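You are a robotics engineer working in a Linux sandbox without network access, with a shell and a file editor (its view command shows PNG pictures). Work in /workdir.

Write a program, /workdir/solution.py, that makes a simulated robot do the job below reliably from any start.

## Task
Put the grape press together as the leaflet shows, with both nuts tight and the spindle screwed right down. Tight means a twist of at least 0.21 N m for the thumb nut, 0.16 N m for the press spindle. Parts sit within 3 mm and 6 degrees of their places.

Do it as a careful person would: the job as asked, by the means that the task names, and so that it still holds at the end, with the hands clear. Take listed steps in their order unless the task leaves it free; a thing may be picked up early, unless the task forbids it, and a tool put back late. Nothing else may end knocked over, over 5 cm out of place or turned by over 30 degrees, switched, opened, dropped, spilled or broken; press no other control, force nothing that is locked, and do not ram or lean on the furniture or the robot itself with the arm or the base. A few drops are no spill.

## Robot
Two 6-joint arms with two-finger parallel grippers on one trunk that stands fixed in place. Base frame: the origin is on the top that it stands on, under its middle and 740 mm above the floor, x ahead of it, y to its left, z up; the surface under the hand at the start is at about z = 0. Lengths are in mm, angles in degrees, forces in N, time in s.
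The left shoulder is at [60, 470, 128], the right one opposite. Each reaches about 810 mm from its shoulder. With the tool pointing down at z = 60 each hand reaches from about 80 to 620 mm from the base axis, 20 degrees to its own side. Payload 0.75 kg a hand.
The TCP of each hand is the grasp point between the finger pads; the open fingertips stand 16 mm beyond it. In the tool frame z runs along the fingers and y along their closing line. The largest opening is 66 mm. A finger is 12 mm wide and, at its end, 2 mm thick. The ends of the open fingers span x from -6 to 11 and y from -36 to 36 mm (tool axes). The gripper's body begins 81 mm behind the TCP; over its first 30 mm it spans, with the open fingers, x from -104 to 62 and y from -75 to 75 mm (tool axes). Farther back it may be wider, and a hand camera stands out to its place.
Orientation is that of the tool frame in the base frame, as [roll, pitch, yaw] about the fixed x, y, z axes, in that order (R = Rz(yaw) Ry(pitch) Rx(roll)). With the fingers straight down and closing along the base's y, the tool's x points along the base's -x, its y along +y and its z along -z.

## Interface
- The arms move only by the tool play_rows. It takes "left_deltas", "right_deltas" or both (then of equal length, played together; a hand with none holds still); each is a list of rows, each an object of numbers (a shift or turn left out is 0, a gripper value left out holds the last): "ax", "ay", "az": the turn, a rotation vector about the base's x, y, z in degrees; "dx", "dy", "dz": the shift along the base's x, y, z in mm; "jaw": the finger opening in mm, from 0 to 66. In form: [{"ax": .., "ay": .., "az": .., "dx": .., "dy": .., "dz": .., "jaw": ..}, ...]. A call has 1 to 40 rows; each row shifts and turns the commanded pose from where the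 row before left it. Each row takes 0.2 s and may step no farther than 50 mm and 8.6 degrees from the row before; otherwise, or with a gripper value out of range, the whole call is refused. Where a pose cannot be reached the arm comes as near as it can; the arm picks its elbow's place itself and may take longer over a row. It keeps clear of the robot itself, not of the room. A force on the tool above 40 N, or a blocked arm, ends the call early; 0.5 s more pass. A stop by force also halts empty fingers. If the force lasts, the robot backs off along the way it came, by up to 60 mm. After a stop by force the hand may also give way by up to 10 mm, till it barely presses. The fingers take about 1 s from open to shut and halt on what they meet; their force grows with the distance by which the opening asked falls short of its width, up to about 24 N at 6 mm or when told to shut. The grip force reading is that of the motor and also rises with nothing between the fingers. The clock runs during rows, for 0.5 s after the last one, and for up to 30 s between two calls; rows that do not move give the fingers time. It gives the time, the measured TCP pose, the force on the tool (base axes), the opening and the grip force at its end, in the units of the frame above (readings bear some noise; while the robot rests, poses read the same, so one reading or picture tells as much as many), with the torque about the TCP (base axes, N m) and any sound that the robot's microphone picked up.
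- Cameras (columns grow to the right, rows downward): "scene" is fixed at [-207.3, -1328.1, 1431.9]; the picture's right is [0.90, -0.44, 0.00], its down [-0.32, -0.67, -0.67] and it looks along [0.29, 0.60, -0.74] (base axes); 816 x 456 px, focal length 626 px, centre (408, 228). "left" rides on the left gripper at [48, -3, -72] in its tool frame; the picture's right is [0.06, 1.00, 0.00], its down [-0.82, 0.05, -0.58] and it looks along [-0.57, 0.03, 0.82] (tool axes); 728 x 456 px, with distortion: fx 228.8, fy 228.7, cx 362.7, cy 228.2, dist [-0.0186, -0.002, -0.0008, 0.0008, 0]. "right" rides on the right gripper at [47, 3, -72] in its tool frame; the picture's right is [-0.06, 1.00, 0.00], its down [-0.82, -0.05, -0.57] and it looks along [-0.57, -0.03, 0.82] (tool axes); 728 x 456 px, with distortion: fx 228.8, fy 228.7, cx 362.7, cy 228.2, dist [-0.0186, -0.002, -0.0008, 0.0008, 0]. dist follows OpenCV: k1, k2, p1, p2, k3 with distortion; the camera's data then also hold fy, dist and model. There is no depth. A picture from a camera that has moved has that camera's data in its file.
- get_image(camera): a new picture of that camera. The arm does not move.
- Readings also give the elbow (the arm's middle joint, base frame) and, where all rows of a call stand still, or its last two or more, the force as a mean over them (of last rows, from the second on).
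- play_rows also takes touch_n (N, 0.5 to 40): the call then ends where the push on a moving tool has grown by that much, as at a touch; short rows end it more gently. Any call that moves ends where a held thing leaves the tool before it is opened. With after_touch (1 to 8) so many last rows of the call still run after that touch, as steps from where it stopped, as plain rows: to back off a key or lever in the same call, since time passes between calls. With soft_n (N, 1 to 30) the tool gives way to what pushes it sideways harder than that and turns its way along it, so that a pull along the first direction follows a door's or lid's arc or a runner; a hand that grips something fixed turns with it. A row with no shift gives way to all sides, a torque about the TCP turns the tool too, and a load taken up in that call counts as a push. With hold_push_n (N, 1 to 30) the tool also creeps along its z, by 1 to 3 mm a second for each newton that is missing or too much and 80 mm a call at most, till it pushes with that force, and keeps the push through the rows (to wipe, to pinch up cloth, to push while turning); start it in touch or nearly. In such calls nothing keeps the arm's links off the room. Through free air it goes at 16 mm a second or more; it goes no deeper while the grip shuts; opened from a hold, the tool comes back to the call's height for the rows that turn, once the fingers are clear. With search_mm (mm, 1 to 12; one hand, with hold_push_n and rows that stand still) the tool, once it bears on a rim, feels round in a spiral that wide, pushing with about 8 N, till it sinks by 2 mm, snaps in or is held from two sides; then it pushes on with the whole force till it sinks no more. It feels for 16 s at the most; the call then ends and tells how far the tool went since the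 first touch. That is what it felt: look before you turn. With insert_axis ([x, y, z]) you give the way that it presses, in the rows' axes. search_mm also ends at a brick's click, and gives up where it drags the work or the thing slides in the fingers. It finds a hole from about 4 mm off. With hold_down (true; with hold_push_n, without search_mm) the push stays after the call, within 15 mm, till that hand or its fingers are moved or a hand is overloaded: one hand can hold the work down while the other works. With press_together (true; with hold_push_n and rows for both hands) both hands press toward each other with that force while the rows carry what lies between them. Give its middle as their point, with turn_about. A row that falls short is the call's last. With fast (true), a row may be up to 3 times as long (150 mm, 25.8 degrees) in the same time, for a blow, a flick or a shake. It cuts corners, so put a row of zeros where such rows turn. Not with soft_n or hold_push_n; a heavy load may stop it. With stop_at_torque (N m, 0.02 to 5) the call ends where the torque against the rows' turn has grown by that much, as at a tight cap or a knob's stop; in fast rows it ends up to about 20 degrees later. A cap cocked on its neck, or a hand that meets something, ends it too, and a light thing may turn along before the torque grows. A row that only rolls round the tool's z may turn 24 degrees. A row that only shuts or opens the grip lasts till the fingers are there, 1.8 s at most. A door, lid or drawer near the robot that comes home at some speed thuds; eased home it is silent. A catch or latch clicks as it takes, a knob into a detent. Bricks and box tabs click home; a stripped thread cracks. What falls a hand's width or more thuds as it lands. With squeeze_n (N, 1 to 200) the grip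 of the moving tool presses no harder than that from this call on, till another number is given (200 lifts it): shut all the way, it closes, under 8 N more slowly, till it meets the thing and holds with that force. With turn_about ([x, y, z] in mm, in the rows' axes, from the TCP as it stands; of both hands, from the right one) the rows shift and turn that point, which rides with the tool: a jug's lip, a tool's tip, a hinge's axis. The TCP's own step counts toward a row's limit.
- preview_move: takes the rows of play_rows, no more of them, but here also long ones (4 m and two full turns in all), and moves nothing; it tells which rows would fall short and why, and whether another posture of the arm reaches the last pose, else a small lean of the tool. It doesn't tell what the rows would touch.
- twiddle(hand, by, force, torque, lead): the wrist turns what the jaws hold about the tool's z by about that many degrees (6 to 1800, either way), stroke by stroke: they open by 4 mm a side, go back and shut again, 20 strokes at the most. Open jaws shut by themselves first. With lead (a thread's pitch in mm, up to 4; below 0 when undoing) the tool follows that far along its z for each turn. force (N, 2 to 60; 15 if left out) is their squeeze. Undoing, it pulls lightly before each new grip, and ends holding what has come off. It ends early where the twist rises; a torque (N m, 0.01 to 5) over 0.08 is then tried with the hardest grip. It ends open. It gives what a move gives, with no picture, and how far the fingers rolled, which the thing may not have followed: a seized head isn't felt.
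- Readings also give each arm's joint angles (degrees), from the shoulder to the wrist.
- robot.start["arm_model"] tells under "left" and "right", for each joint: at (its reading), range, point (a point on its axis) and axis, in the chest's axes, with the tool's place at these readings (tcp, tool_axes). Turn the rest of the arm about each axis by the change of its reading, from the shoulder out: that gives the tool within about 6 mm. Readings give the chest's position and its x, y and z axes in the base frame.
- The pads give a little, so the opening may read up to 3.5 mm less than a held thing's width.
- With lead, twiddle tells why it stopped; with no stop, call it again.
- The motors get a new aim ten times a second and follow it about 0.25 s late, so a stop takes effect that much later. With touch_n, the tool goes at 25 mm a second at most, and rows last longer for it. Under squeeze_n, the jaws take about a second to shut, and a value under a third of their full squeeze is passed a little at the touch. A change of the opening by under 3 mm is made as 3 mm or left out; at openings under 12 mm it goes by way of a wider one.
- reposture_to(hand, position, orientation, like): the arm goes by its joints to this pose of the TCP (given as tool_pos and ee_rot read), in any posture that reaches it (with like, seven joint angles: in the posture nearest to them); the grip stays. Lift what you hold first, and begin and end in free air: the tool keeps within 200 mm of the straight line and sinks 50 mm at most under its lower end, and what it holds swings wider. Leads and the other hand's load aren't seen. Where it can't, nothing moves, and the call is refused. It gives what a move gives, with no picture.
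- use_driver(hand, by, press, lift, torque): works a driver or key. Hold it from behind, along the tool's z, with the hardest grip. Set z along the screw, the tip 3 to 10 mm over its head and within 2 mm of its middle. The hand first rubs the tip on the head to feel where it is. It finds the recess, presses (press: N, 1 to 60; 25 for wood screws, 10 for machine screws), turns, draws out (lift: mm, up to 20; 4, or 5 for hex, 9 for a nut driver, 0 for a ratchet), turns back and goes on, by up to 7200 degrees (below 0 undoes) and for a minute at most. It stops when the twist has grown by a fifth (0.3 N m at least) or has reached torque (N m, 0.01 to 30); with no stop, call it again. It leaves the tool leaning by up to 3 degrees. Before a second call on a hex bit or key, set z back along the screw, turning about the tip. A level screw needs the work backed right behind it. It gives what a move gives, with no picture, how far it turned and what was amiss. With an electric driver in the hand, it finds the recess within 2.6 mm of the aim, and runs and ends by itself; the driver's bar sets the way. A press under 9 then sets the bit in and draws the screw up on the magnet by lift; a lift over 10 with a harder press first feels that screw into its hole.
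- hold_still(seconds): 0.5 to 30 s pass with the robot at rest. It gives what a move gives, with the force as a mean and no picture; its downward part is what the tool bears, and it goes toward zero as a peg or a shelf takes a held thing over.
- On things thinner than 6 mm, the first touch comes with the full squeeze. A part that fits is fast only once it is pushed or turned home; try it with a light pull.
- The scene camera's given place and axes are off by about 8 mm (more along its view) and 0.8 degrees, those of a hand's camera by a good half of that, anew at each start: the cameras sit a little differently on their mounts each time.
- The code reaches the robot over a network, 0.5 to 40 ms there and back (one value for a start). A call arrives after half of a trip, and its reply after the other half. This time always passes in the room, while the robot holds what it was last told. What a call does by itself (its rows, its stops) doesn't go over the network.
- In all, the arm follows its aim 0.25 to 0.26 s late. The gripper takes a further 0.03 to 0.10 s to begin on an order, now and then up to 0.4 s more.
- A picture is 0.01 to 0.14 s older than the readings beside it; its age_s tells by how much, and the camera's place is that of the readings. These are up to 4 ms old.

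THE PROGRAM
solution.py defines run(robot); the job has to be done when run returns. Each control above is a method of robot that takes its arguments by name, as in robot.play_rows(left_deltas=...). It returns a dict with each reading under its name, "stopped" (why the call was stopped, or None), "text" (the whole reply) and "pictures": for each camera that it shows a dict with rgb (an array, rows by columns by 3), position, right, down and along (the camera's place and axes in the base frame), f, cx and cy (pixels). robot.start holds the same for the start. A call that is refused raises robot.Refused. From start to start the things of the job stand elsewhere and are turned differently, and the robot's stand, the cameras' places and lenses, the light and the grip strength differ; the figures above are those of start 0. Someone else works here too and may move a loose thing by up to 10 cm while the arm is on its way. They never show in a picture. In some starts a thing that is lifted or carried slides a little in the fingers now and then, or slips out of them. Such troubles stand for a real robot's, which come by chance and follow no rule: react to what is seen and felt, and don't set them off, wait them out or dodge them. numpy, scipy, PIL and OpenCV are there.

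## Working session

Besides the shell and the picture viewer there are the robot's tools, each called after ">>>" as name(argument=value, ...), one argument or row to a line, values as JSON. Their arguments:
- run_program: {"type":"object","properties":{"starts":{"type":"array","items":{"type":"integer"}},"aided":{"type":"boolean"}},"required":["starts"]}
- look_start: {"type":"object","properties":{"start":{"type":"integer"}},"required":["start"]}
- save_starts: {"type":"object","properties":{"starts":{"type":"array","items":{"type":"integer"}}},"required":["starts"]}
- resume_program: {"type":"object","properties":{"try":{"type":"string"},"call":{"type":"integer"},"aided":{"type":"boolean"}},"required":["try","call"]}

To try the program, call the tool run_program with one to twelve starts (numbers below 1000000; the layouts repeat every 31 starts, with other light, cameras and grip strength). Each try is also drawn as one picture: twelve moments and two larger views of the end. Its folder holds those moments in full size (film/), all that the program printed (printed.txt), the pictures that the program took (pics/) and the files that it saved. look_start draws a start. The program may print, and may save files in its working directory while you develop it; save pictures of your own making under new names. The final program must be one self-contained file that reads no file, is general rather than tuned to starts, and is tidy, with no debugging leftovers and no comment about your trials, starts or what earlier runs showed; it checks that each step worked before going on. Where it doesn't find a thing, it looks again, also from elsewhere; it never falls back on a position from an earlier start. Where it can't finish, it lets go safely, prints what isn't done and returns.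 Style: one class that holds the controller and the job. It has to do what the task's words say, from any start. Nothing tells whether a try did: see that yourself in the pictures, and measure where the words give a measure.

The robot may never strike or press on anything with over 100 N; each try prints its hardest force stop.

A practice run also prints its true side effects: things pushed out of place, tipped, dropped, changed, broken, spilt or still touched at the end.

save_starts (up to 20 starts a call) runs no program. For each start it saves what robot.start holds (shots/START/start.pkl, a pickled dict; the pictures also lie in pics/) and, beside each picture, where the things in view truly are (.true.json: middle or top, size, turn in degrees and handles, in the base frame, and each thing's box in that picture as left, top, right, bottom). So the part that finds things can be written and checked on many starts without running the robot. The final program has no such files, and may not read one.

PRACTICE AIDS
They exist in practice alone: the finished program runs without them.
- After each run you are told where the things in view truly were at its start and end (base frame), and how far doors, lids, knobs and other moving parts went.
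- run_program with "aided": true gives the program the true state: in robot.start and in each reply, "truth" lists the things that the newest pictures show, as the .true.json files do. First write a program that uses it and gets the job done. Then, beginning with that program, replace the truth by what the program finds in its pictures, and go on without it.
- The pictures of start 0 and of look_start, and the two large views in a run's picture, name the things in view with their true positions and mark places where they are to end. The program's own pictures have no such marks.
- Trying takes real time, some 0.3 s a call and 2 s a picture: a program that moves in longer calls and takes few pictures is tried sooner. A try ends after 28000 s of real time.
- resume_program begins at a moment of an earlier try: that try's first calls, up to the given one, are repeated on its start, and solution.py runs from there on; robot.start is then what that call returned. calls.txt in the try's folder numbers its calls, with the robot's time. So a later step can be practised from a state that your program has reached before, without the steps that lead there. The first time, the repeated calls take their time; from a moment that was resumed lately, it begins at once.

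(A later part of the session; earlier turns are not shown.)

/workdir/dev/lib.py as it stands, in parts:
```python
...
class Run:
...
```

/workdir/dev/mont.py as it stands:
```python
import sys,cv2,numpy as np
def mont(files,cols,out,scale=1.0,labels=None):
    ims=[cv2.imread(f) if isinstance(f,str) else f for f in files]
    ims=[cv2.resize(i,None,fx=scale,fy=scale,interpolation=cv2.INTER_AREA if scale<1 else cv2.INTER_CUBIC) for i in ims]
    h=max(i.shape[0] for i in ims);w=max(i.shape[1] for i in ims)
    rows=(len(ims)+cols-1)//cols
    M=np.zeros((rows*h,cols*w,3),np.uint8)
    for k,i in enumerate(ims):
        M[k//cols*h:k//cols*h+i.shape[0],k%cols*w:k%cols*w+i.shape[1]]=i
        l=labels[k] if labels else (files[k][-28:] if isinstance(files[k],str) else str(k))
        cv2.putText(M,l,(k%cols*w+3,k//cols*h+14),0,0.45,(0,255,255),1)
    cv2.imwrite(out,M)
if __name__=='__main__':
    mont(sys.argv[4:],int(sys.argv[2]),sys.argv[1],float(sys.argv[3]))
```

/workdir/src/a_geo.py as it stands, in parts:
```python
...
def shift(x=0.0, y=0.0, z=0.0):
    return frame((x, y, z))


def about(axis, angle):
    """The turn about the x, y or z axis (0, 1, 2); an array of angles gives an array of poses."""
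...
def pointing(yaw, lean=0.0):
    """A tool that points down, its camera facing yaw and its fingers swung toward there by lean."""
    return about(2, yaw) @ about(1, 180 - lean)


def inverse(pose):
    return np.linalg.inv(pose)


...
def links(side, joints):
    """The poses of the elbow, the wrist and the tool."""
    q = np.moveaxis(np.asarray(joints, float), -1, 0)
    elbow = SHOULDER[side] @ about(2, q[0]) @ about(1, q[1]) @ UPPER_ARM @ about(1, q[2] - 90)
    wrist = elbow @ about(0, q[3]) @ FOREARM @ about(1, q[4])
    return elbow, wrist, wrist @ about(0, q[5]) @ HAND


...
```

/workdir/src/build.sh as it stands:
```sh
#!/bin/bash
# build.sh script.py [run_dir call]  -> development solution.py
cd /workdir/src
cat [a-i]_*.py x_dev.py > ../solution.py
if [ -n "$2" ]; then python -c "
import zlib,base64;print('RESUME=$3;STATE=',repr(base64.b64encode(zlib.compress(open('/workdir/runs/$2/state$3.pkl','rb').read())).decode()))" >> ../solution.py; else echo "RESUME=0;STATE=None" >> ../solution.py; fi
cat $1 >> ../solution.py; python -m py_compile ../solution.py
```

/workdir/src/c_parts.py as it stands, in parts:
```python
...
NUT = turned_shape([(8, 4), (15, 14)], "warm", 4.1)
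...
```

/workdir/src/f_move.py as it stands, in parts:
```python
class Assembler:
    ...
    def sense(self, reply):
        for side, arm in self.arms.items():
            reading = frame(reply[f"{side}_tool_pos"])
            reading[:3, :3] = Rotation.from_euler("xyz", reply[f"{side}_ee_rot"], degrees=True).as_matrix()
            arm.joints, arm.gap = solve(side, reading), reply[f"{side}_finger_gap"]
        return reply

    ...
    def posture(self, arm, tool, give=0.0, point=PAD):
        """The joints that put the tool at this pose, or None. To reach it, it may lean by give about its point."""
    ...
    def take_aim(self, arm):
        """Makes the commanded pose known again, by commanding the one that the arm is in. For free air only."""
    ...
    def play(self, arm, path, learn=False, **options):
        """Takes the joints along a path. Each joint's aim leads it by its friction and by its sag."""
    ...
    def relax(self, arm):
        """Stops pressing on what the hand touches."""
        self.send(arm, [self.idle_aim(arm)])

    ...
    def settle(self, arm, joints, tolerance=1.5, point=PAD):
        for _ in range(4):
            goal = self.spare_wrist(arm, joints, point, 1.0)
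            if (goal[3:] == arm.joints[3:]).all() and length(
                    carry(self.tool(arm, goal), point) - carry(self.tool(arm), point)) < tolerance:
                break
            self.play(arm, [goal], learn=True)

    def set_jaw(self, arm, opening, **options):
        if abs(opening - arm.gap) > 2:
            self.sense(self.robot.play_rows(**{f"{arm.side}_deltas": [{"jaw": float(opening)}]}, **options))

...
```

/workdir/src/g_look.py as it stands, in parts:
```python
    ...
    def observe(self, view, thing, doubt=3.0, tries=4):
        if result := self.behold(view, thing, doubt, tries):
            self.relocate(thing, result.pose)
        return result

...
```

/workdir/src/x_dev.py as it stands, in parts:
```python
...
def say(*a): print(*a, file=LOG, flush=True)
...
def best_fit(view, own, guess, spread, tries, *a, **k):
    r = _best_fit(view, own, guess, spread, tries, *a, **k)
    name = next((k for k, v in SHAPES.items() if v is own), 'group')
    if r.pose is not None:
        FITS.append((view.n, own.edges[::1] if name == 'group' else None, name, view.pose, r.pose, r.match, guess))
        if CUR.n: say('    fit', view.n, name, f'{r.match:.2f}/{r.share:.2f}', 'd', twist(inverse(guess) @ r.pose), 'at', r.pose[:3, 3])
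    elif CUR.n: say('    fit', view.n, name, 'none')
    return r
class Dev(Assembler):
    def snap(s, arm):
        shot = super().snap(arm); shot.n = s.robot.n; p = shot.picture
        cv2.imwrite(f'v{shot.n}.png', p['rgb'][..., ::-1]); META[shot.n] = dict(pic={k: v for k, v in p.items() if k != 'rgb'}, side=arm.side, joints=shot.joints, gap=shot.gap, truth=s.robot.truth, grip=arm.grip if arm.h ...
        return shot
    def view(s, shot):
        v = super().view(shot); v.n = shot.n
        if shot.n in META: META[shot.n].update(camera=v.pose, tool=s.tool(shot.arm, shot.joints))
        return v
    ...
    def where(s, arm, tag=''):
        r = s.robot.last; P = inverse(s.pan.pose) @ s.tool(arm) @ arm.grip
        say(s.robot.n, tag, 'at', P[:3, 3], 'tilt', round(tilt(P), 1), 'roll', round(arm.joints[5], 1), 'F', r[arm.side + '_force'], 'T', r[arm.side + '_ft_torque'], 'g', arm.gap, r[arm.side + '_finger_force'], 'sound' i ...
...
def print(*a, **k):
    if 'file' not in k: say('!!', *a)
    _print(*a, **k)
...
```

>>> resume_program(
  try="026_start0",
  call=219,
  aided=true,
)

```text
start 0: the program ran to its end; ended at 489 s after 18 calls; force stops 0; side effects: none; picture: runs/027_start0/film.png
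truly, at the start (base frame, mm): grape press pan middle [370.0, -117.0, 94.0], turned -95.0 degrees; drain board middle [478.0, -384.0, 17.0], turned 18.0 degrees; oak stave middle [191.0, 150.0, 51.0], turned -55.0 degrees; oak stave middle [218.0, 112.0, 51.0], turned -55.0 degrees; oak stave middle [244.0, 75.0, 51.0], turned -55.0 degrees; oak stave middle [235.0, 181.0, 51.0], turned -55.0 degrees; oak stave middle [262.0, 143.0, 51.0], turned -55.0 degrees; oak stave middle [288.0, 106.0, 51.0], turned -55.0 degrees; oak stave middle [293.0, -326.0, 51.0], turned -78.0 degrees; oak stave middle [303.0, -370.0, 51.0], turned -78.0 degrees; oak stave middle [313.0, -415.0, 51.0], turned -78.0 degrees; oak stave middle [346.0, -314.0, 51.0], turned -78.0 degrees; oak stave middle [356.0, -359.0, 51.0], turned -78.0 degrees; oak stave middle [366.0, -404.0, 51.0], turned -78.0 degrees; basket hoop middle [458.0, 128.0, 9.0], turned -90.0 degrees; pressing plate middle [428.0, -632.0, 43.0], turned 34.0 degrees
truly, at the end (base frame, mm): grape press pan middle [370.0, -117.0, 94.0], turned -95.0 degrees; oak stave middle [191.0, 150.0, 51.0], turned -55.0 degrees; oak stave middle [218.0, 112.0, 51.0], turned -55.0 degrees; oak stave middle [244.0, 75.0, 51.0], turned -55.0 degrees; oak stave middle [235.0, 181.0, 51.0], turned -55.0 degrees; oak stave middle [262.0, 143.0, 51.0], turned -55.0 degrees; oak stave middle [288.0, 106.0, 51.0], turned -55.0 degrees; oak stave middle [293.0, -326.0, 51.0], turned -78.0 degrees; oak stave middle [303.0, -370.0, 51.0], turned -78.0 degrees; oak stave middle [313.0, -415.0, 51.0], turned -78.0 degrees; oak stave middle [346.0, -314.0, 51.0], turned -78.0 degrees; oak stave middle [356.0, -359.0, 51.0], turned -78.0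 degrees; oak stave middle [366.0, -404.0, 51.0], turned -78.0 degrees; basket hoop middle [458.0, 128.0, 9.0], turned -90.0 degrees; pressing plate middle [382.0, -119.0, 83.0], turned 96.0 degrees; press crossbar middle [381.0, -118.0, 164.0], turned 85.0 degrees
```

```bash
cd /workdir/dev; ./lg 027 . 400 | grep -v "^left_\|^chest\|^right_elb"; ls ../runs/027_start0 | tr '\n' ' '
```

```text
220   sight True grip change [ 0.6  0.2 -1.4 -0.1  0.  -0. ] on base [114.8  -1.5 196.5  -0.7   0.3  74.8] tilt 0.5
222   line_up 2 calls; miss [-0.   0.5  0.3] ang [ 0.9 -0.8 -0.2] 
223   sight True grip change [ 0.6  0.1 -1.5 -0.   0.5 -0. ] on base [115.1  -0.8 194.1   0.6   0.4  74.7] tilt 1.0
225 dip at [114.4   0.9 179.1] tilt 1.7 roll -3.9 F [-3.7, -3.4, -3] T [0.14, -0.26, -0.02] g 28.8 23.8 
226 dip at [114.    0.7 176.1] tilt 2.1 roll -3.8 F [0.8, 0.7, 3.5] T [-0.16, 0.24, -0.06] g 28.8 24.4 
== down call 228 t=413 cpu=2
229 turn at [114.4   0.7 174.5] tilt 2.4 roll 35.5 F [-4, -4.8, 7.7] T [0.22, -0.07, 0.02] g 28.6 23.7 
230 turn at [115.    0.6 174.3] tilt 2.9 roll 75.7 F [-7.7, -9.3, 2.6] T [0.25, -0.17, 0.12] g 28.6 24.0 
231 turn at [112.7   0.7 173.8] tilt 2.9 roll 115.8 F [-5.6, -6.4, 9.4] T [0.04, 0.12, 0.06] g 27.1 24.0 
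== turned call 233 t=418 cpu=2
234 twiddle  | fingers rolled: 212.0 strokes: 4
234 twiddle at [111.7   4.  168.2] tilt 2.1 roll 166.1 F [0.1, -0.4, -0.1] T [0.12, -0.08, 0.01] g 65.8 0.0 
time: 489.0
right_tool_pos: [373.3, -235, 185.9]
right_ee_rot: [-178.9, 2.4, 50.5]
right_force: [0.1, -0.4, -0.1]
right_mean force: [0.25, -0.25, 0.73]
right_ft_torque: [0.12, -0.08, 0.01]
right_finger_gap: 65.8
right_finger_force: 0.0
right_joint angles: [36.6, 8.3, 0, 87.7, 0.5, 86.6, 166.1]
fingers rolled: 212.0
strokes: 4
== end call 237 t=489 cpu=2
calls.txt film film.png joints.pkl log.txt meta.pkl pics printed.txt scene233.png scene237.png solution.py state228.pkl state233.pkl state237.pkl trace.txt v220.png v223.png v224.png v227.png v228.png v232.png v235.png v236.png 
```

```bash
cd /workdir/dev; cat > t2.py <<'EOF'
from lib import *
R=Run('027_start0')
ims=[cv2.resize(cv2.imread(f'{R.dir}/v{n}.png')[0:110,300:430],None,fx=4.8,fy=4.8,interpolation=cv2.INTER_CUBIC) for n in (224,227,232,235)]
ims+=[cv2.resize(cv2.imread(f'{R.dir}/v{n}.png')[90:310,230:490],None,fx=2.4,fy=2.4,interpolation=cv2.INTER_CUBIC) for n in (228,236)]
mont(ims,3,'/workdir/tmp/a.png',1)
print([t['name'] for t in R.meta[235]['truth']],[t['name'] for t in R.meta[236]['truth']])
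EOF
python t2.py; cat ../runs/027_start0/calls.txt | tail -8 | cut -c1-250
```

```text
['grape press pan', 'oak stave', 'oak stave', 'oak stave', 'oak stave', 'oak stave', 'oak stave', 'oak stave', 'oak stave', 'oak stave', 'oak stave', 'oak stave', 'oak stave', 'basket hoop', 'pressing plate', 'press crossbar'] ['grape press pan', 'oak stave', 'oak stave', 'oak stave', 'oak stave', 'oak stave', 'oak stave', 'oak stave', 'oak stave', 'oak stave', 'oak stave', 'oak stave', 'oak stave', 'basket hoop', 'pressing plate', 'press crossbar']
230 416.3 s play_rows
231 418.0 s play_rows
232 418.0 s get_image
233 418.1 s get_image
234 489.0 s twiddle
235 489.0 s get_image
236 489.0 s get_image
237 489.1 s get_image
```

View /workdir/tmp/a.png

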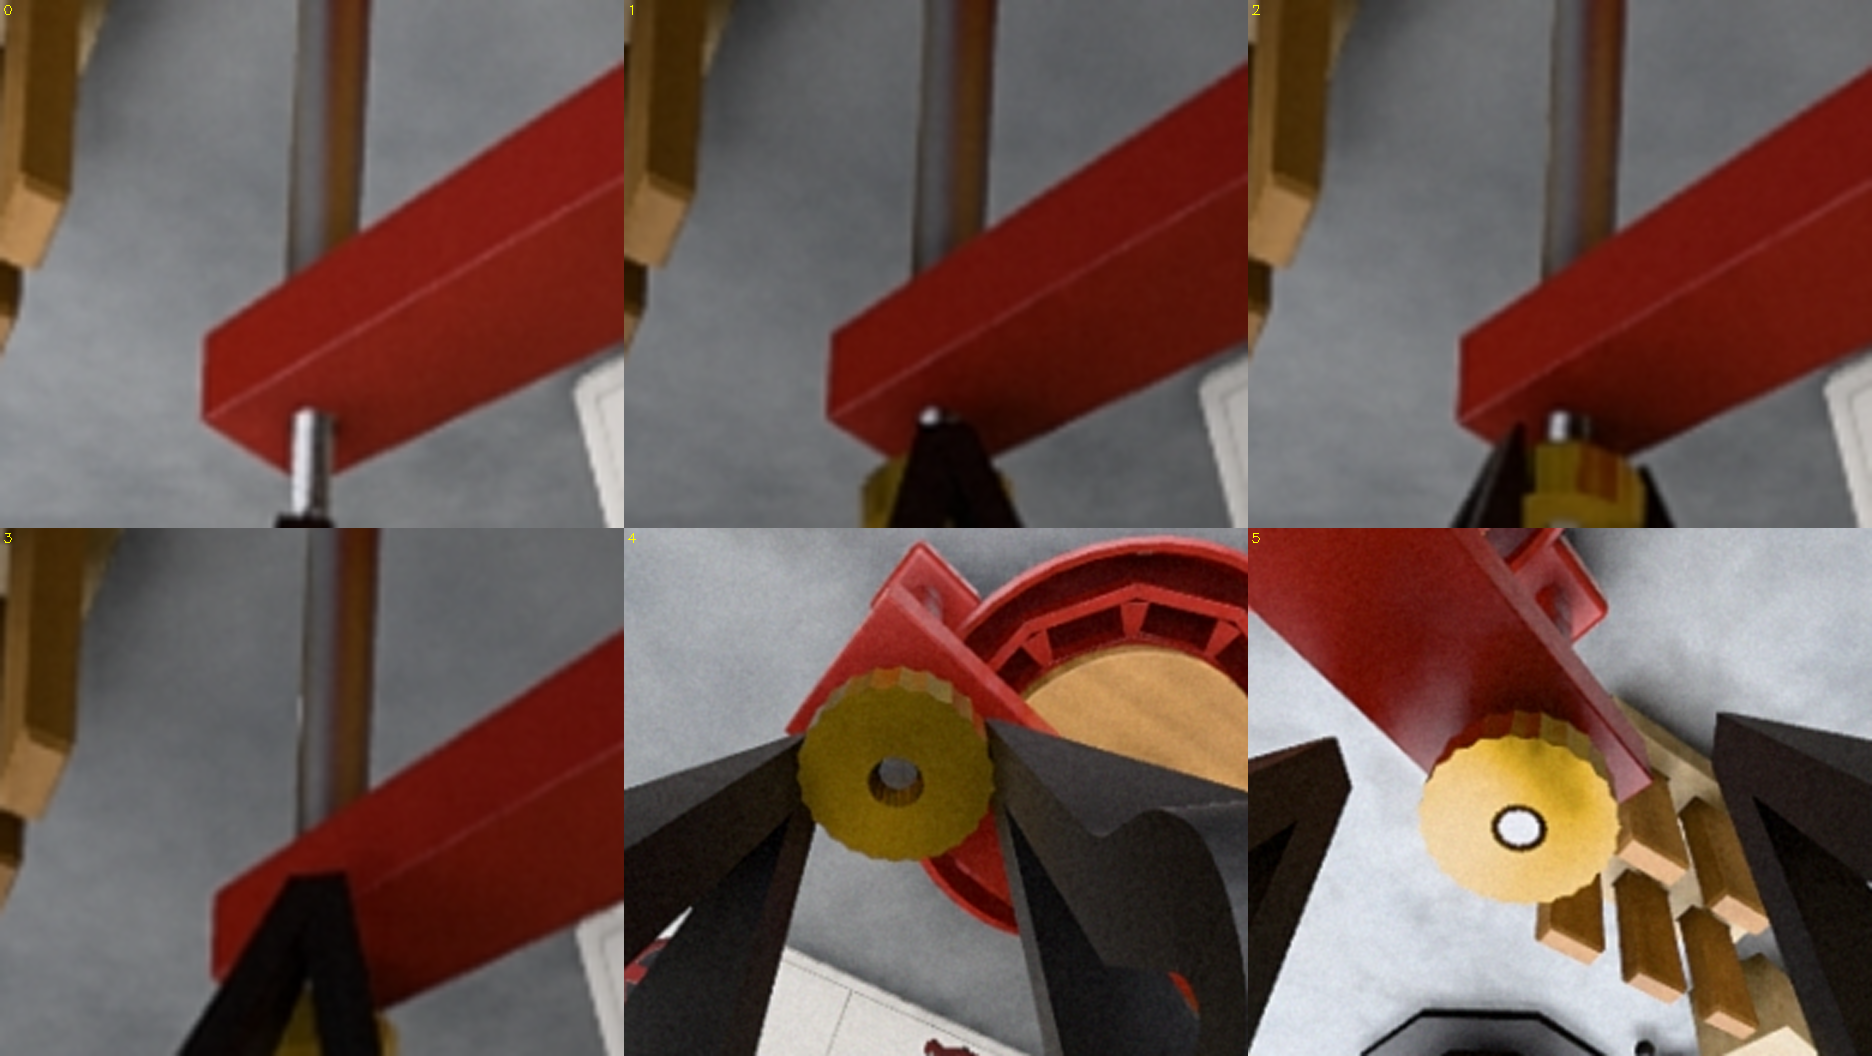

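```bash
cd /workdir/dev; grep -l "thumb nut'" ../runs/*/log.txt ../runs/*/printed.txt 2>/dev/null; grep -h "nut'" ../runs/0{18,19,20,21}*/log.txt | head -3; cat > ../src/s2.py <<'EOF'
def script(d):
    arm = d.arms['right']; w = d.arms['left']
    say([(t['name'], t['centre']) for t in d.robot.start.get('truth', []) if 'stave' not in t['name']])
    def measure(tag):
        v = d.view(d.snap(arm)); d.observe(v, d.pan)
        r = best_fit(v, NUT, d.pan.pose @ shift(115, 0, 173), (.5, .5, 5, 1, 1, 1), 8)
        say(tag, 'nut', (inverse(d.pan.pose) @ r.pose)[:3, 3], r.match, [(t['name'], t['centre']) for t in d.robot.truth if 'nut' in t['name']])
    measure('first')
    d.take_aim(arm)
    tool = d.pan.pose @ shift(115, 0, 173) @ about(2, 75) @ NUT.grasps[0].pose
    q = d.posture(arm, tool); d.play(arm, [q + (0, -1, 0, 0, 0, 0)]); d.settle(arm, q, 1); d.where(arm, 'ready')
    for k in range(2):
        r = d.sense(d.robot.twiddle(hand='right', by=720, lead=1.25, torque=0.3)); d.where(arm, 'twiddle'); say({k: v for k, v in r.items() if not k.startswith(('left', 'right', 'chest', 'truth', 'text'))})
        measure('after')
    say(r['text'])
EOF
cd ../src; ./build.sh s2.py 027_start0 237 && echo ok
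```

```text
ok
```

>>> resume_program(
  try="027_start0",
  call=237,
  aided=true,
)

```text
start 0: the program ran to its end; ended at 620 s after 11 calls; force stops 0; side effects: none; picture: runs/028_start0/film.png
truly, at the start (base frame, mm): grape press pan middle [370.0, -117.0, 94.0], turned -95.0 degrees; drain board middle [478.0, -384.0, 17.0], turned 18.0 degrees; oak stave middle [191.0, 150.0, 51.0], turned -55.0 degrees; oak stave middle [218.0, 112.0, 51.0], turned -55.0 degrees; oak stave middle [244.0, 75.0, 51.0], turned -55.0 degrees; oak stave middle [235.0, 181.0, 51.0], turned -55.0 degrees; oak stave middle [262.0, 143.0, 51.0], turned -55.0 degrees; oak stave middle [288.0, 106.0, 51.0], turned -55.0 degrees; oak stave middle [293.0, -326.0, 51.0], turned -78.0 degrees; oak stave middle [303.0, -370.0, 51.0], turned -78.0 degrees; oak stave middle [313.0, -415.0, 51.0], turned -78.0 degrees; oak stave middle [346.0, -314.0, 51.0], turned -78.0 degrees; oak stave middle [356.0, -359.0, 51.0], turned -78.0 degrees; oak stave middle [366.0, -404.0, 51.0], turned -78.0 degrees; basket hoop middle [458.0, 128.0, 9.0], turned -90.0 degrees; pressing plate middle [428.0, -632.0, 43.0], turned 34.0 degrees
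truly, at the end (base frame, mm): grape press pan middle [370.0, -120.0, 94.0], turned -95.0 degrees; oak stave middle [191.0, 150.0, 51.0], turned -55.0 degrees; oak stave middle [218.0, 112.0, 51.0], turned -55.0 degrees; oak stave middle [244.0, 75.0, 51.0], turned -55.0 degrees; oak stave middle [235.0, 181.0, 51.0], turned -55.0 degrees; oak stave middle [262.0, 143.0, 51.0], turned -55.0 degrees; oak stave middle [288.0, 106.0, 51.0], turned -55.0 degrees; oak stave middle [293.0, -326.0, 51.0], turned -78.0 degrees; oak stave middle [303.0, -370.0, 51.0], turned -78.0 degrees; oak stave middle [313.0, -415.0, 51.0], turned -78.0 degrees; oak stave middle [346.0, -314.0, 51.0], turned -78.0 degrees; oak stave middle [356.0, -359.0, 51.0], turned -78.0 degrees; oak stave middle [366.0, -404.0, 51.0], turned -78.0 degrees; basket hoop middle [458.0, 128.0, 9.0], turned -90.0 degrees; pressing plate middle [381.0, -122.0, 83.0], turned 96.0 degrees; press crossbar middle [381.0, -122.0, 164.0], turned 84.0 degrees
```

```bash
cd /workdir/dev; ./lg 028 . 600 | grep -v "^left_\|^chest\|^right_elb"; ls ../runs/028_start0 | tr '\n' ' '
```

```text
first nut [115.1  -0.2 176.7] 0.7432287671665178 []
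239 reposture_to  | 
244 ready at [115.8  -1.2 172.9] tilt 0.5 roll 55.5 F [-6.6, -4, -4.1] T [0.16, -0.17, 0.01] g 65.8 0.0 
245 twiddle  | fingers rolled: 244.0 strokes: 5
245 twiddle at [113.5   2.  164. ] tilt 0.6 roll 174.1 F [-3.3, -1.6, 1.2] T [-0.07, 0.18, 0.02] g 66.0 0.1 
{'stopped': None, 'time': 594.8, 'fingers rolled': 244, 'strokes': 5, 'pictures': {}}
after nut [115.6   0.7 175.8] 0.6982085875036562 []
247 twiddle the twist at the wrist rose to the torque asked for | fingers rolled: 58.0 strokes: 2 stopped: the twist at the wrist rose to the torque asked for
247 twiddle at [111.8  -2.6 164.9] tilt 1.0 roll 134.1 F [1, 0.6, 0.4] T [-0.07, 0, -0.02] g 65.3 0.1 
{'stopped': 'the twist at the wrist rose to the torque asked for', 'time': 619.8, 'fingers rolled': 58, 'strokes': 2, 'pictures': {}}
after nut [114.5   0.1 174.1] 0.7210712172572408 []
time: 619.8
right_tool_pos: [370.6, -235.6, 180.6]
right_ee_rot: [-178.1, 0.8, 82.5]
right_force: [1, 0.6, 0.4]
right_mean force: [0.61, 0.72, 0.39]
right_ft_torque: [-0.07, 0, -0.02]
right_finger_gap: 65.3
right_finger_force: 0.1
right_joint angles: [36.6, 7.5, 0, 89.7, 0.8, 84.7, 134.1]
fingers rolled: 58.0
strokes: 2
stopped: the twist at the wrist rose to the torque asked for
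== end call 248 t=620 cpu=2
calls.txt film film.png joints.pkl log.txt meta.pkl pics printed.txt solution.py state248.pkl trace.txt v238.png v246.png v248.png 
```

```bash
cd /workdir/dev; cat > ../src/s2.py <<'EOF'
def script(d):
    arm = d.arms['right']; w = d.arms['left']
    def measure(tag):
        v = d.view(d.snap(arm)); d.observe(v, d.pan)
        r = best_fit(v, NUT, d.pan.pose @ shift(115, 0, 174), (.5, .5, 5, 1, 1, 1), 8)
        say(tag, 'nut', (inverse(d.pan.pose) @ r.pose)[:3, 3], round(r.match, 2)); return (inverse(d.pan.pose) @ r.pose)[2, 3]
    def roll(to):
        n = int(abs(to - arm.aim[5]) / 23.5) + 1; step = (to - arm.aim[5]) / n; z = links('right', arm.aim)[2][:3, 2] * step
        d.sense(d.robot.play_rows(right_deltas=[dict(ax=z[0], ay=z[1], az=z[2])] * n)); arm.aim[5] = to
    z = measure('first'); arm.held = None
    for k in range(9):
        d.relax(arm); d.set_jaw(arm, 44); roll(-150)
        tool = d.pan.pose @ shift(115, 0, z + 5 + 16) @ pointing(0) @ shift(-2)
        q = min((q for t in range(0, 360, 3) if (q := d.posture(arm, tool @ shift(2) @ about(2, t) @ shift(-2))) is not None), key=lambda q: abs(q[5] + 150))
        d.settle(arm, q, 1); z = measure('open'); d.relax(arm); d.set_jaw(arm, 0); d.where(arm, 'shut')
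        for to in (-90, -30, 30, 90, 150):
            roll(to); d.where(arm, '   turn')
        if abs(d.robot.last['right_ft_torque'][2]) > .45: break
    d.set_jaw(arm, 44); measure('end'); d.snap(w)
EOF
cd ../src; ./build.sh s2.py 027_start0 228 && echo ok
```

```text
ok
```

>>> resume_program(
  try="027_start0",
  call=228,
  aided=true,
)

```text
start 0: the program ran to its end; ended at 546 s after 120 calls; force stops 0; side effects: gp nut is still touched; picture: runs/029_start0/film.png
truly, at the start (base frame, mm): grape press pan middle [370.0, -117.0, 94.0], turned -95.0 degrees; drain board middle [478.0, -384.0, 17.0], turned 18.0 degrees; oak stave middle [191.0, 150.0, 51.0], turned -55.0 degrees; oak stave middle [218.0, 112.0, 51.0], turned -55.0 degrees; oak stave middle [244.0, 75.0, 51.0], turned -55.0 degrees; oak stave middle [235.0, 181.0, 51.0], turned -55.0 degrees; oak stave middle [262.0, 143.0, 51.0], turned -55.0 degrees; oak stave middle [288.0, 106.0, 51.0], turned -55.0 degrees; oak stave middle [293.0, -326.0, 51.0], turned -78.0 degrees; oak stave middle [303.0, -370.0, 51.0], turned -78.0 degrees; oak stave middle [313.0, -415.0, 51.0], turned -78.0 degrees; oak stave middle [346.0, -314.0, 51.0], turned -78.0 degrees; oak stave middle [356.0, -359.0, 51.0], turned -78.0 degrees; oak stave middle [366.0, -404.0, 51.0], turned -78.0 degrees; basket hoop middle [458.0, 128.0, 9.0], turned -90.0 degrees; pressing plate middle [428.0, -632.0, 43.0], turned 34.0 degrees
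truly, at the end (base frame, mm): grape press pan middle [382.0, -120.0, 94.0], turned -88.0 degrees; oak stave middle [191.0, 150.0, 51.0], turned -55.0 degrees; oak stave middle [218.0, 112.0, 51.0], turned -55.0 degrees; oak stave middle [244.0, 75.0, 51.0], turned -55.0 degrees; oak stave middle [235.0, 181.0, 51.0], turned -55.0 degrees; oak stave middle [262.0, 143.0, 51.0], turned -55.0 degrees; oak stave middle [288.0, 106.0, 51.0], turned -55.0 degrees; oak stave middle [293.0, -326.0, 51.0], turned -78.0 degrees; oak stave middle [303.0, -370.0, 51.0], turned -78.0 degrees; oak stave middle [313.0, -415.0, 51.0], turned -78.0 degrees; oak stave middle [346.0, -314.0, 51.0], turned -78.0 degrees; oak stave middle [356.0, -359.0, 51.0], turned -78.0 degrees; oak stave middle [366.0, -404.0, 51.0], turned -78.0 degrees; basket hoop middle [458.0, 128.0, 9.0], turned -90.0 degrees; pressing plate middle [393.0, -121.0, 83.0], turned 103.0 degrees; press crossbar middle [393.0, -120.0, 164.0], turned 92.0 degrees
```

```bash
cd /workdir/dev; ./lg 029 . 200
```

```text
first nut [114.6  -0.3 176.6] 0.64
open nut [115.   -0.3 176.3] 0.77
238 shut at [114.5   2.4 181.3] tilt 0.9 roll -151.3 F [1.8, 2.2, 0.2] T [-0.06, 0.13, -0.01] g 27.1 24.0 
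239    turn at [117.9   1.4 181.4] tilt 0.9 roll -90.9 F [2.6, 2.3, -1.9] T [-0.1, 0.19, 0.03] g 27.1 24.3 
240    turn at [118.3  -1.8 181.5] tilt 0.5 roll -30.8 F [3.8, 5.1, -0.2] T [-0.13, 0.11, 0.04] g 27.1 24.0 
241    turn at [115.8  -4.  181.4] tilt 0.5 roll 29.2 F [0.9, 1.4, 0] T [-0.02, -0.21, 0.03] g 27.1 23.6 
242    turn at [112.3  -2.9 181.1] tilt 0.7 roll 89.4 F [4.1, 3.8, -0.3] T [-0.1, -0.11, 0.05] g 27.1 24.1 
243    turn at [111.7   0.4 181. ] tilt 0.9 roll 149.3 F [1.2, 1.6, 0.5] T [-0.06, -0.22, 0.02] g 27.1 23.9 
open nut [115.1  -0.3 175.4] 0.73
250 shut at [114.4   2.9 179.9] tilt 1.2 roll -150.4 F [2.4, 0.6, -0.2] T [-0.18, 0.03, -0.01] g 28.8 23.5 
251    turn at [117.6   1.7 179.9] tilt 1.2 roll -90.6 F [3.9, 3, 1.2] T [-0.24, 0.28, 0.05] g 28.8 24.2 
252    turn at [118.3  -1.8 179.8] tilt 0.8 roll -30.7 F [1.4, 1.6, -0.1] T [0.07, -0.01, -0.03] g 28.8 24.1 
253    turn at [115.5  -4.  179.6] tilt 0.6 roll 29.5 F [2.2, 2, 0.3] T [-0.03, -0.13, 0.03] g 28.8 23.8 
254    turn at [112.1  -2.8 179.6] tilt 0.7 roll 88.9 F [2.1, 0.4, -1.4] T [-0.05, -0.18, 0.05] g 28.8 24.3 
255    turn at [111.3   0.8 179.5] tilt 1.1 roll 149.2 F [3.7, 1.8, 0] T [-0.01, -0.06, 0.06] g 28.6 24.0 
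open nut [115.1  -0.2 174.4] 0.69
263 shut at [114.3   2.7 179.7] tilt 1.5 roll -150.4 F [-0.6, -1.6, 0.8] T [0.14, -0.15, -0.02] g 28.8 24.2 
264    turn at [117.3   1.6 179.6] tilt 1.4 roll -90.7 F [3.8, 3.1, 0.3] T [-0.26, 0.31, 0.03] g 28.8 23.2 
265    turn at [117.8  -1.6 179.5] tilt 1.1 roll -30.6 F [2.1, 0.1, 1] T [0.15, -0.27, 0.07] g 28.8 24.2 
266    turn at [115.9  -4.6 179.4] tilt 0.7 roll 28.9 F [3.8, 3.1, -0.4] T [-0.34, 0.08, 0.01] g 27.1 24.2 
267    turn at [111.7  -3.2 179.4] tilt 1.1 roll 89.4 F [4.3, 3.7, 0.5] T [-0.14, 0.06, 0.09] g 27.1 23.9 
268    turn at [110.9   1.2 179.3] tilt 1.6 roll 149.2 F [4.4, 3.2, -0.2] T [-0.13, 0.13, 0.04] g 27.1 24.5 
open nut [115.   -0.3 173.3] 0.65
277 shut at [114.6   1.7 178.1] tilt 1.0 roll -150.2 F [-1.1, 0.3, 0.3] T [0.17, -0.17, -0.01] g 28.8 24.0 
278    turn at [116.8   0.6 178.1] tilt 1.0 roll -91.1 F [4.8, 5.6, 0.9] T [-0.22, 0.26, 0.04] g 28.8 23.5 
279    turn at [119.8  -2.4 177.9] tilt 1.2 roll -30.6 F [3, 1.4, 0.3] T [0.07, 0.04, 0.01] g 27.3 24.3 
280    turn at [116.   -5.9 177.9] tilt 0.5 roll 29.2 F [1.3, 2.5, 0.2] T [-0.16, -0.08, 0.03] g 27.1 24.8 
281    turn at [111.3  -4.4 177.8] tilt 0.5 roll 89.2 F [2.2, 2.4, 0.5] T [-0.27, 0.21, 0.05] g 27.1 23.5 
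282    turn at [110.5   0.  177.6] tilt 1.2 roll 149.3 F [7, 5.3, -0.1] T [-0.13, 0.26, 0.03] g 27.1 24.1 
open nut [115.   -0.3 172.4] 0.7
289 shut at [114.3   2.4 176.5] tilt 1.2 roll -150.7 F [-3.6, -3.4, 0.7] T [0.07, -0.15, 0.02] g 28.8 24.2 
290    turn at [117.2   1.3 176.4] tilt 1.2 roll -91.0 F [-0.2, 1.5, 0.6] T [-0.28, 0.26, 0.03] g 28.8 23.9 
291    turn at [117.8  -1.5 176.3] tilt 1.0 roll -31.0 F [2.3, 2.3, -0.4] T [-0.03, 0.09, 0.04] g 28.8 24.1 
292    turn at [115.6  -3.5 176. ] tilt 0.6 roll 29.2 F [4.1, 3, 1.5] T [0.12, -0.16, 0.03] g 28.8 23.9 
293    turn at [112.4  -2.6 175.9] tilt 0.6 roll 89.1 F [3, 1.5, 2.2] T [0.04, -0.03, 0.03] g 28.8 24.0 
294    turn at [112.1   0.6 175.9] tilt 0.9 roll 149.1 F [-3.1, -2.1, 1] T [0.06, -0.23, 0.04] g 28.8 23.7 
open nut [115.   -0.3 171.4] 0.7
301 shut at [114.7   2.6 176.6] tilt 1.1 roll -150.7 F [2.4, 3, -0.2] T [-0.16, 0.13, -0.02] g 28.6 23.7 
302    turn at [116.9   1.1 176.7] tilt 1.2 roll -90.9 F [2, 3.2, -2.3] T [-0.22, 0.26, 0.08] g 27.1 24.4 
303    turn at [117.4  -1.2 176.7] tilt 1.2 roll -30.7 F [5, 4.3, -1.3] T [0.11, -0.04, 0.07] g 27.1 24.6 
304    turn at [115.8  -2.8 176.5] tilt 0.9 roll 28.8 F [7.8, 4.4, 3.1] T [-0.03, -0.26, 0.03] g 27.1 24.2 
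305    turn at [113.6  -2.  176.4] tilt 0.8 roll 89.0 F [2.7, 0.3, -0.2] T [0.02, -0.31, 0.06] g 27.1 24.2 
306    turn at [113.1   0.2 176.3] tilt 0.9 roll 149.0 F [-1.2, -0.7, 0.8] T [-0.03, -0.26, 0.07] g 27.1 24.3 
open nut [115.1  -0.3 170.6] 0.68
313 shut at [114.3   2.5 175.9] tilt 1.4 roll -150.0 F [1.5, 0.8, 0.7] T [-0.11, -0.01, 0.02] g 28.8 23.9 
314    turn at [117.2   1.2 176.1] tilt 1.4 roll -91.0 F [3.5, 2.8, 0] T [-0.26, 0.22, 0.07] g 28.8 24.6 
315    turn at [117.7  -1.7 175.7] tilt 1.2 roll -30.5 F [3, 1.4, 0.1] T [0, 0.05, 0.06] g 28.8 24.2 
316    turn at [115.6  -4.1 175.6] tilt 0.9 roll 29.2 F [4.6, 2.8, 0.2] T [0.02, -0.08, 0.03] g 28.8 24.1 
317    turn at [112.4  -3.  175.6] tilt 0.7 roll 89.2 F [2.1, 0, 0] T [0.12, -0.12, 0.06] g 28.8 24.0 
318    turn at [111.7   0.5 175.6] tilt 1.0 roll 149.1 F [-2.6, -2.4, -2.1] T [0.04, -0.24, 0.04] g 28.8 24.6 
open nut [115.   -0.3 169.3] 0.69
325 shut at [114.5   1.9 173.1] tilt 0.4 roll -149.9 F [3.7, 4.9, 3.1] T [-0.35, 0.14, -0.04] g 28.6 24.0 
326    turn at [116.5   0.6 173.4] tilt 0.4 roll -91.0 F [5, 5.3, 0.5] T [-0.29, 0.2, 0.04] g 27.1 23.9 
327    turn at [118.6  -1.9 173. ] tilt 0.5 roll -31.8 F [-1.3, -1.1, -1.2] T [0.1, -0.35, 0.35] g 27.7 23.9 
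328    turn at [120.   -9.7 173.4] tilt 1.6 roll 28.2 F [-6.6, -4.5, 1.7] T [-0.17, 0.22, 0.18] g 23.3 23.7 
329 play_rows stopped in row 3 (right hand): the held thing left the tool; the commanded pose is now the | stopped in row 3 (right hand): the held thing left the tool; the commanded pose is now the me
329    turn at [103.3 -11.6 174.4] tilt 1.6 roll 89.5 F [0, -0.2, -0.5] T [0.04, 0.01, -0.03] g 0.0 17.2 
330    turn at [ 99.4  -6.4 173.1] tilt 1.9 roll 149.0 F [6.6, 6.6, 4.7] T [0.05, 0.08, -0.05] g 0.0 17.3 
open nut [114.9   0.5 172.8] 0.16
340 shut at [105.7  -4.1 175.9] tilt 1.8 roll -149.1 F [2.6, 2, 1.5] T [0, 0.14, 0.01] g 0.0 18.6 
341    turn at [111.4  -6.7 178.1] tilt 1.6 roll -89.7 F [-2.9, -2.7, -1.6] T [-0.01, 0.07, -0.01] g 0.0 18.9 
342    turn at [112.2 -12.2 178.3] tilt 1.1 roll -30.2 F [-3.4, -2.4, -1.6] T [-0.09, 0.01, -0.01] g 0.0 18.6 
343    turn at [109.3 -15.  178.4] tilt 1.1 roll 29.0 F [-3.7, -3.3, -1.6] T [-0.08, 0.05, 0.03] g 0.0 18.5 
344    turn at [102.6 -11.6 176. ] tilt 1.7 roll 89.4 F [3.5, 3.3, 2] T [-0.06, 0.12, -0.02] g 0.0 18.5 
345    turn at [102.5  -6.2 173.1] tilt 1.4 roll 149.3 F [5.4, 3.4, 2.2] T [-0.11, 0.16, 0.01] g 0.0 19.0 
end nut [115.1  -0.2 177.5] 0.46
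== end call 348 t=546 cpu=6
```

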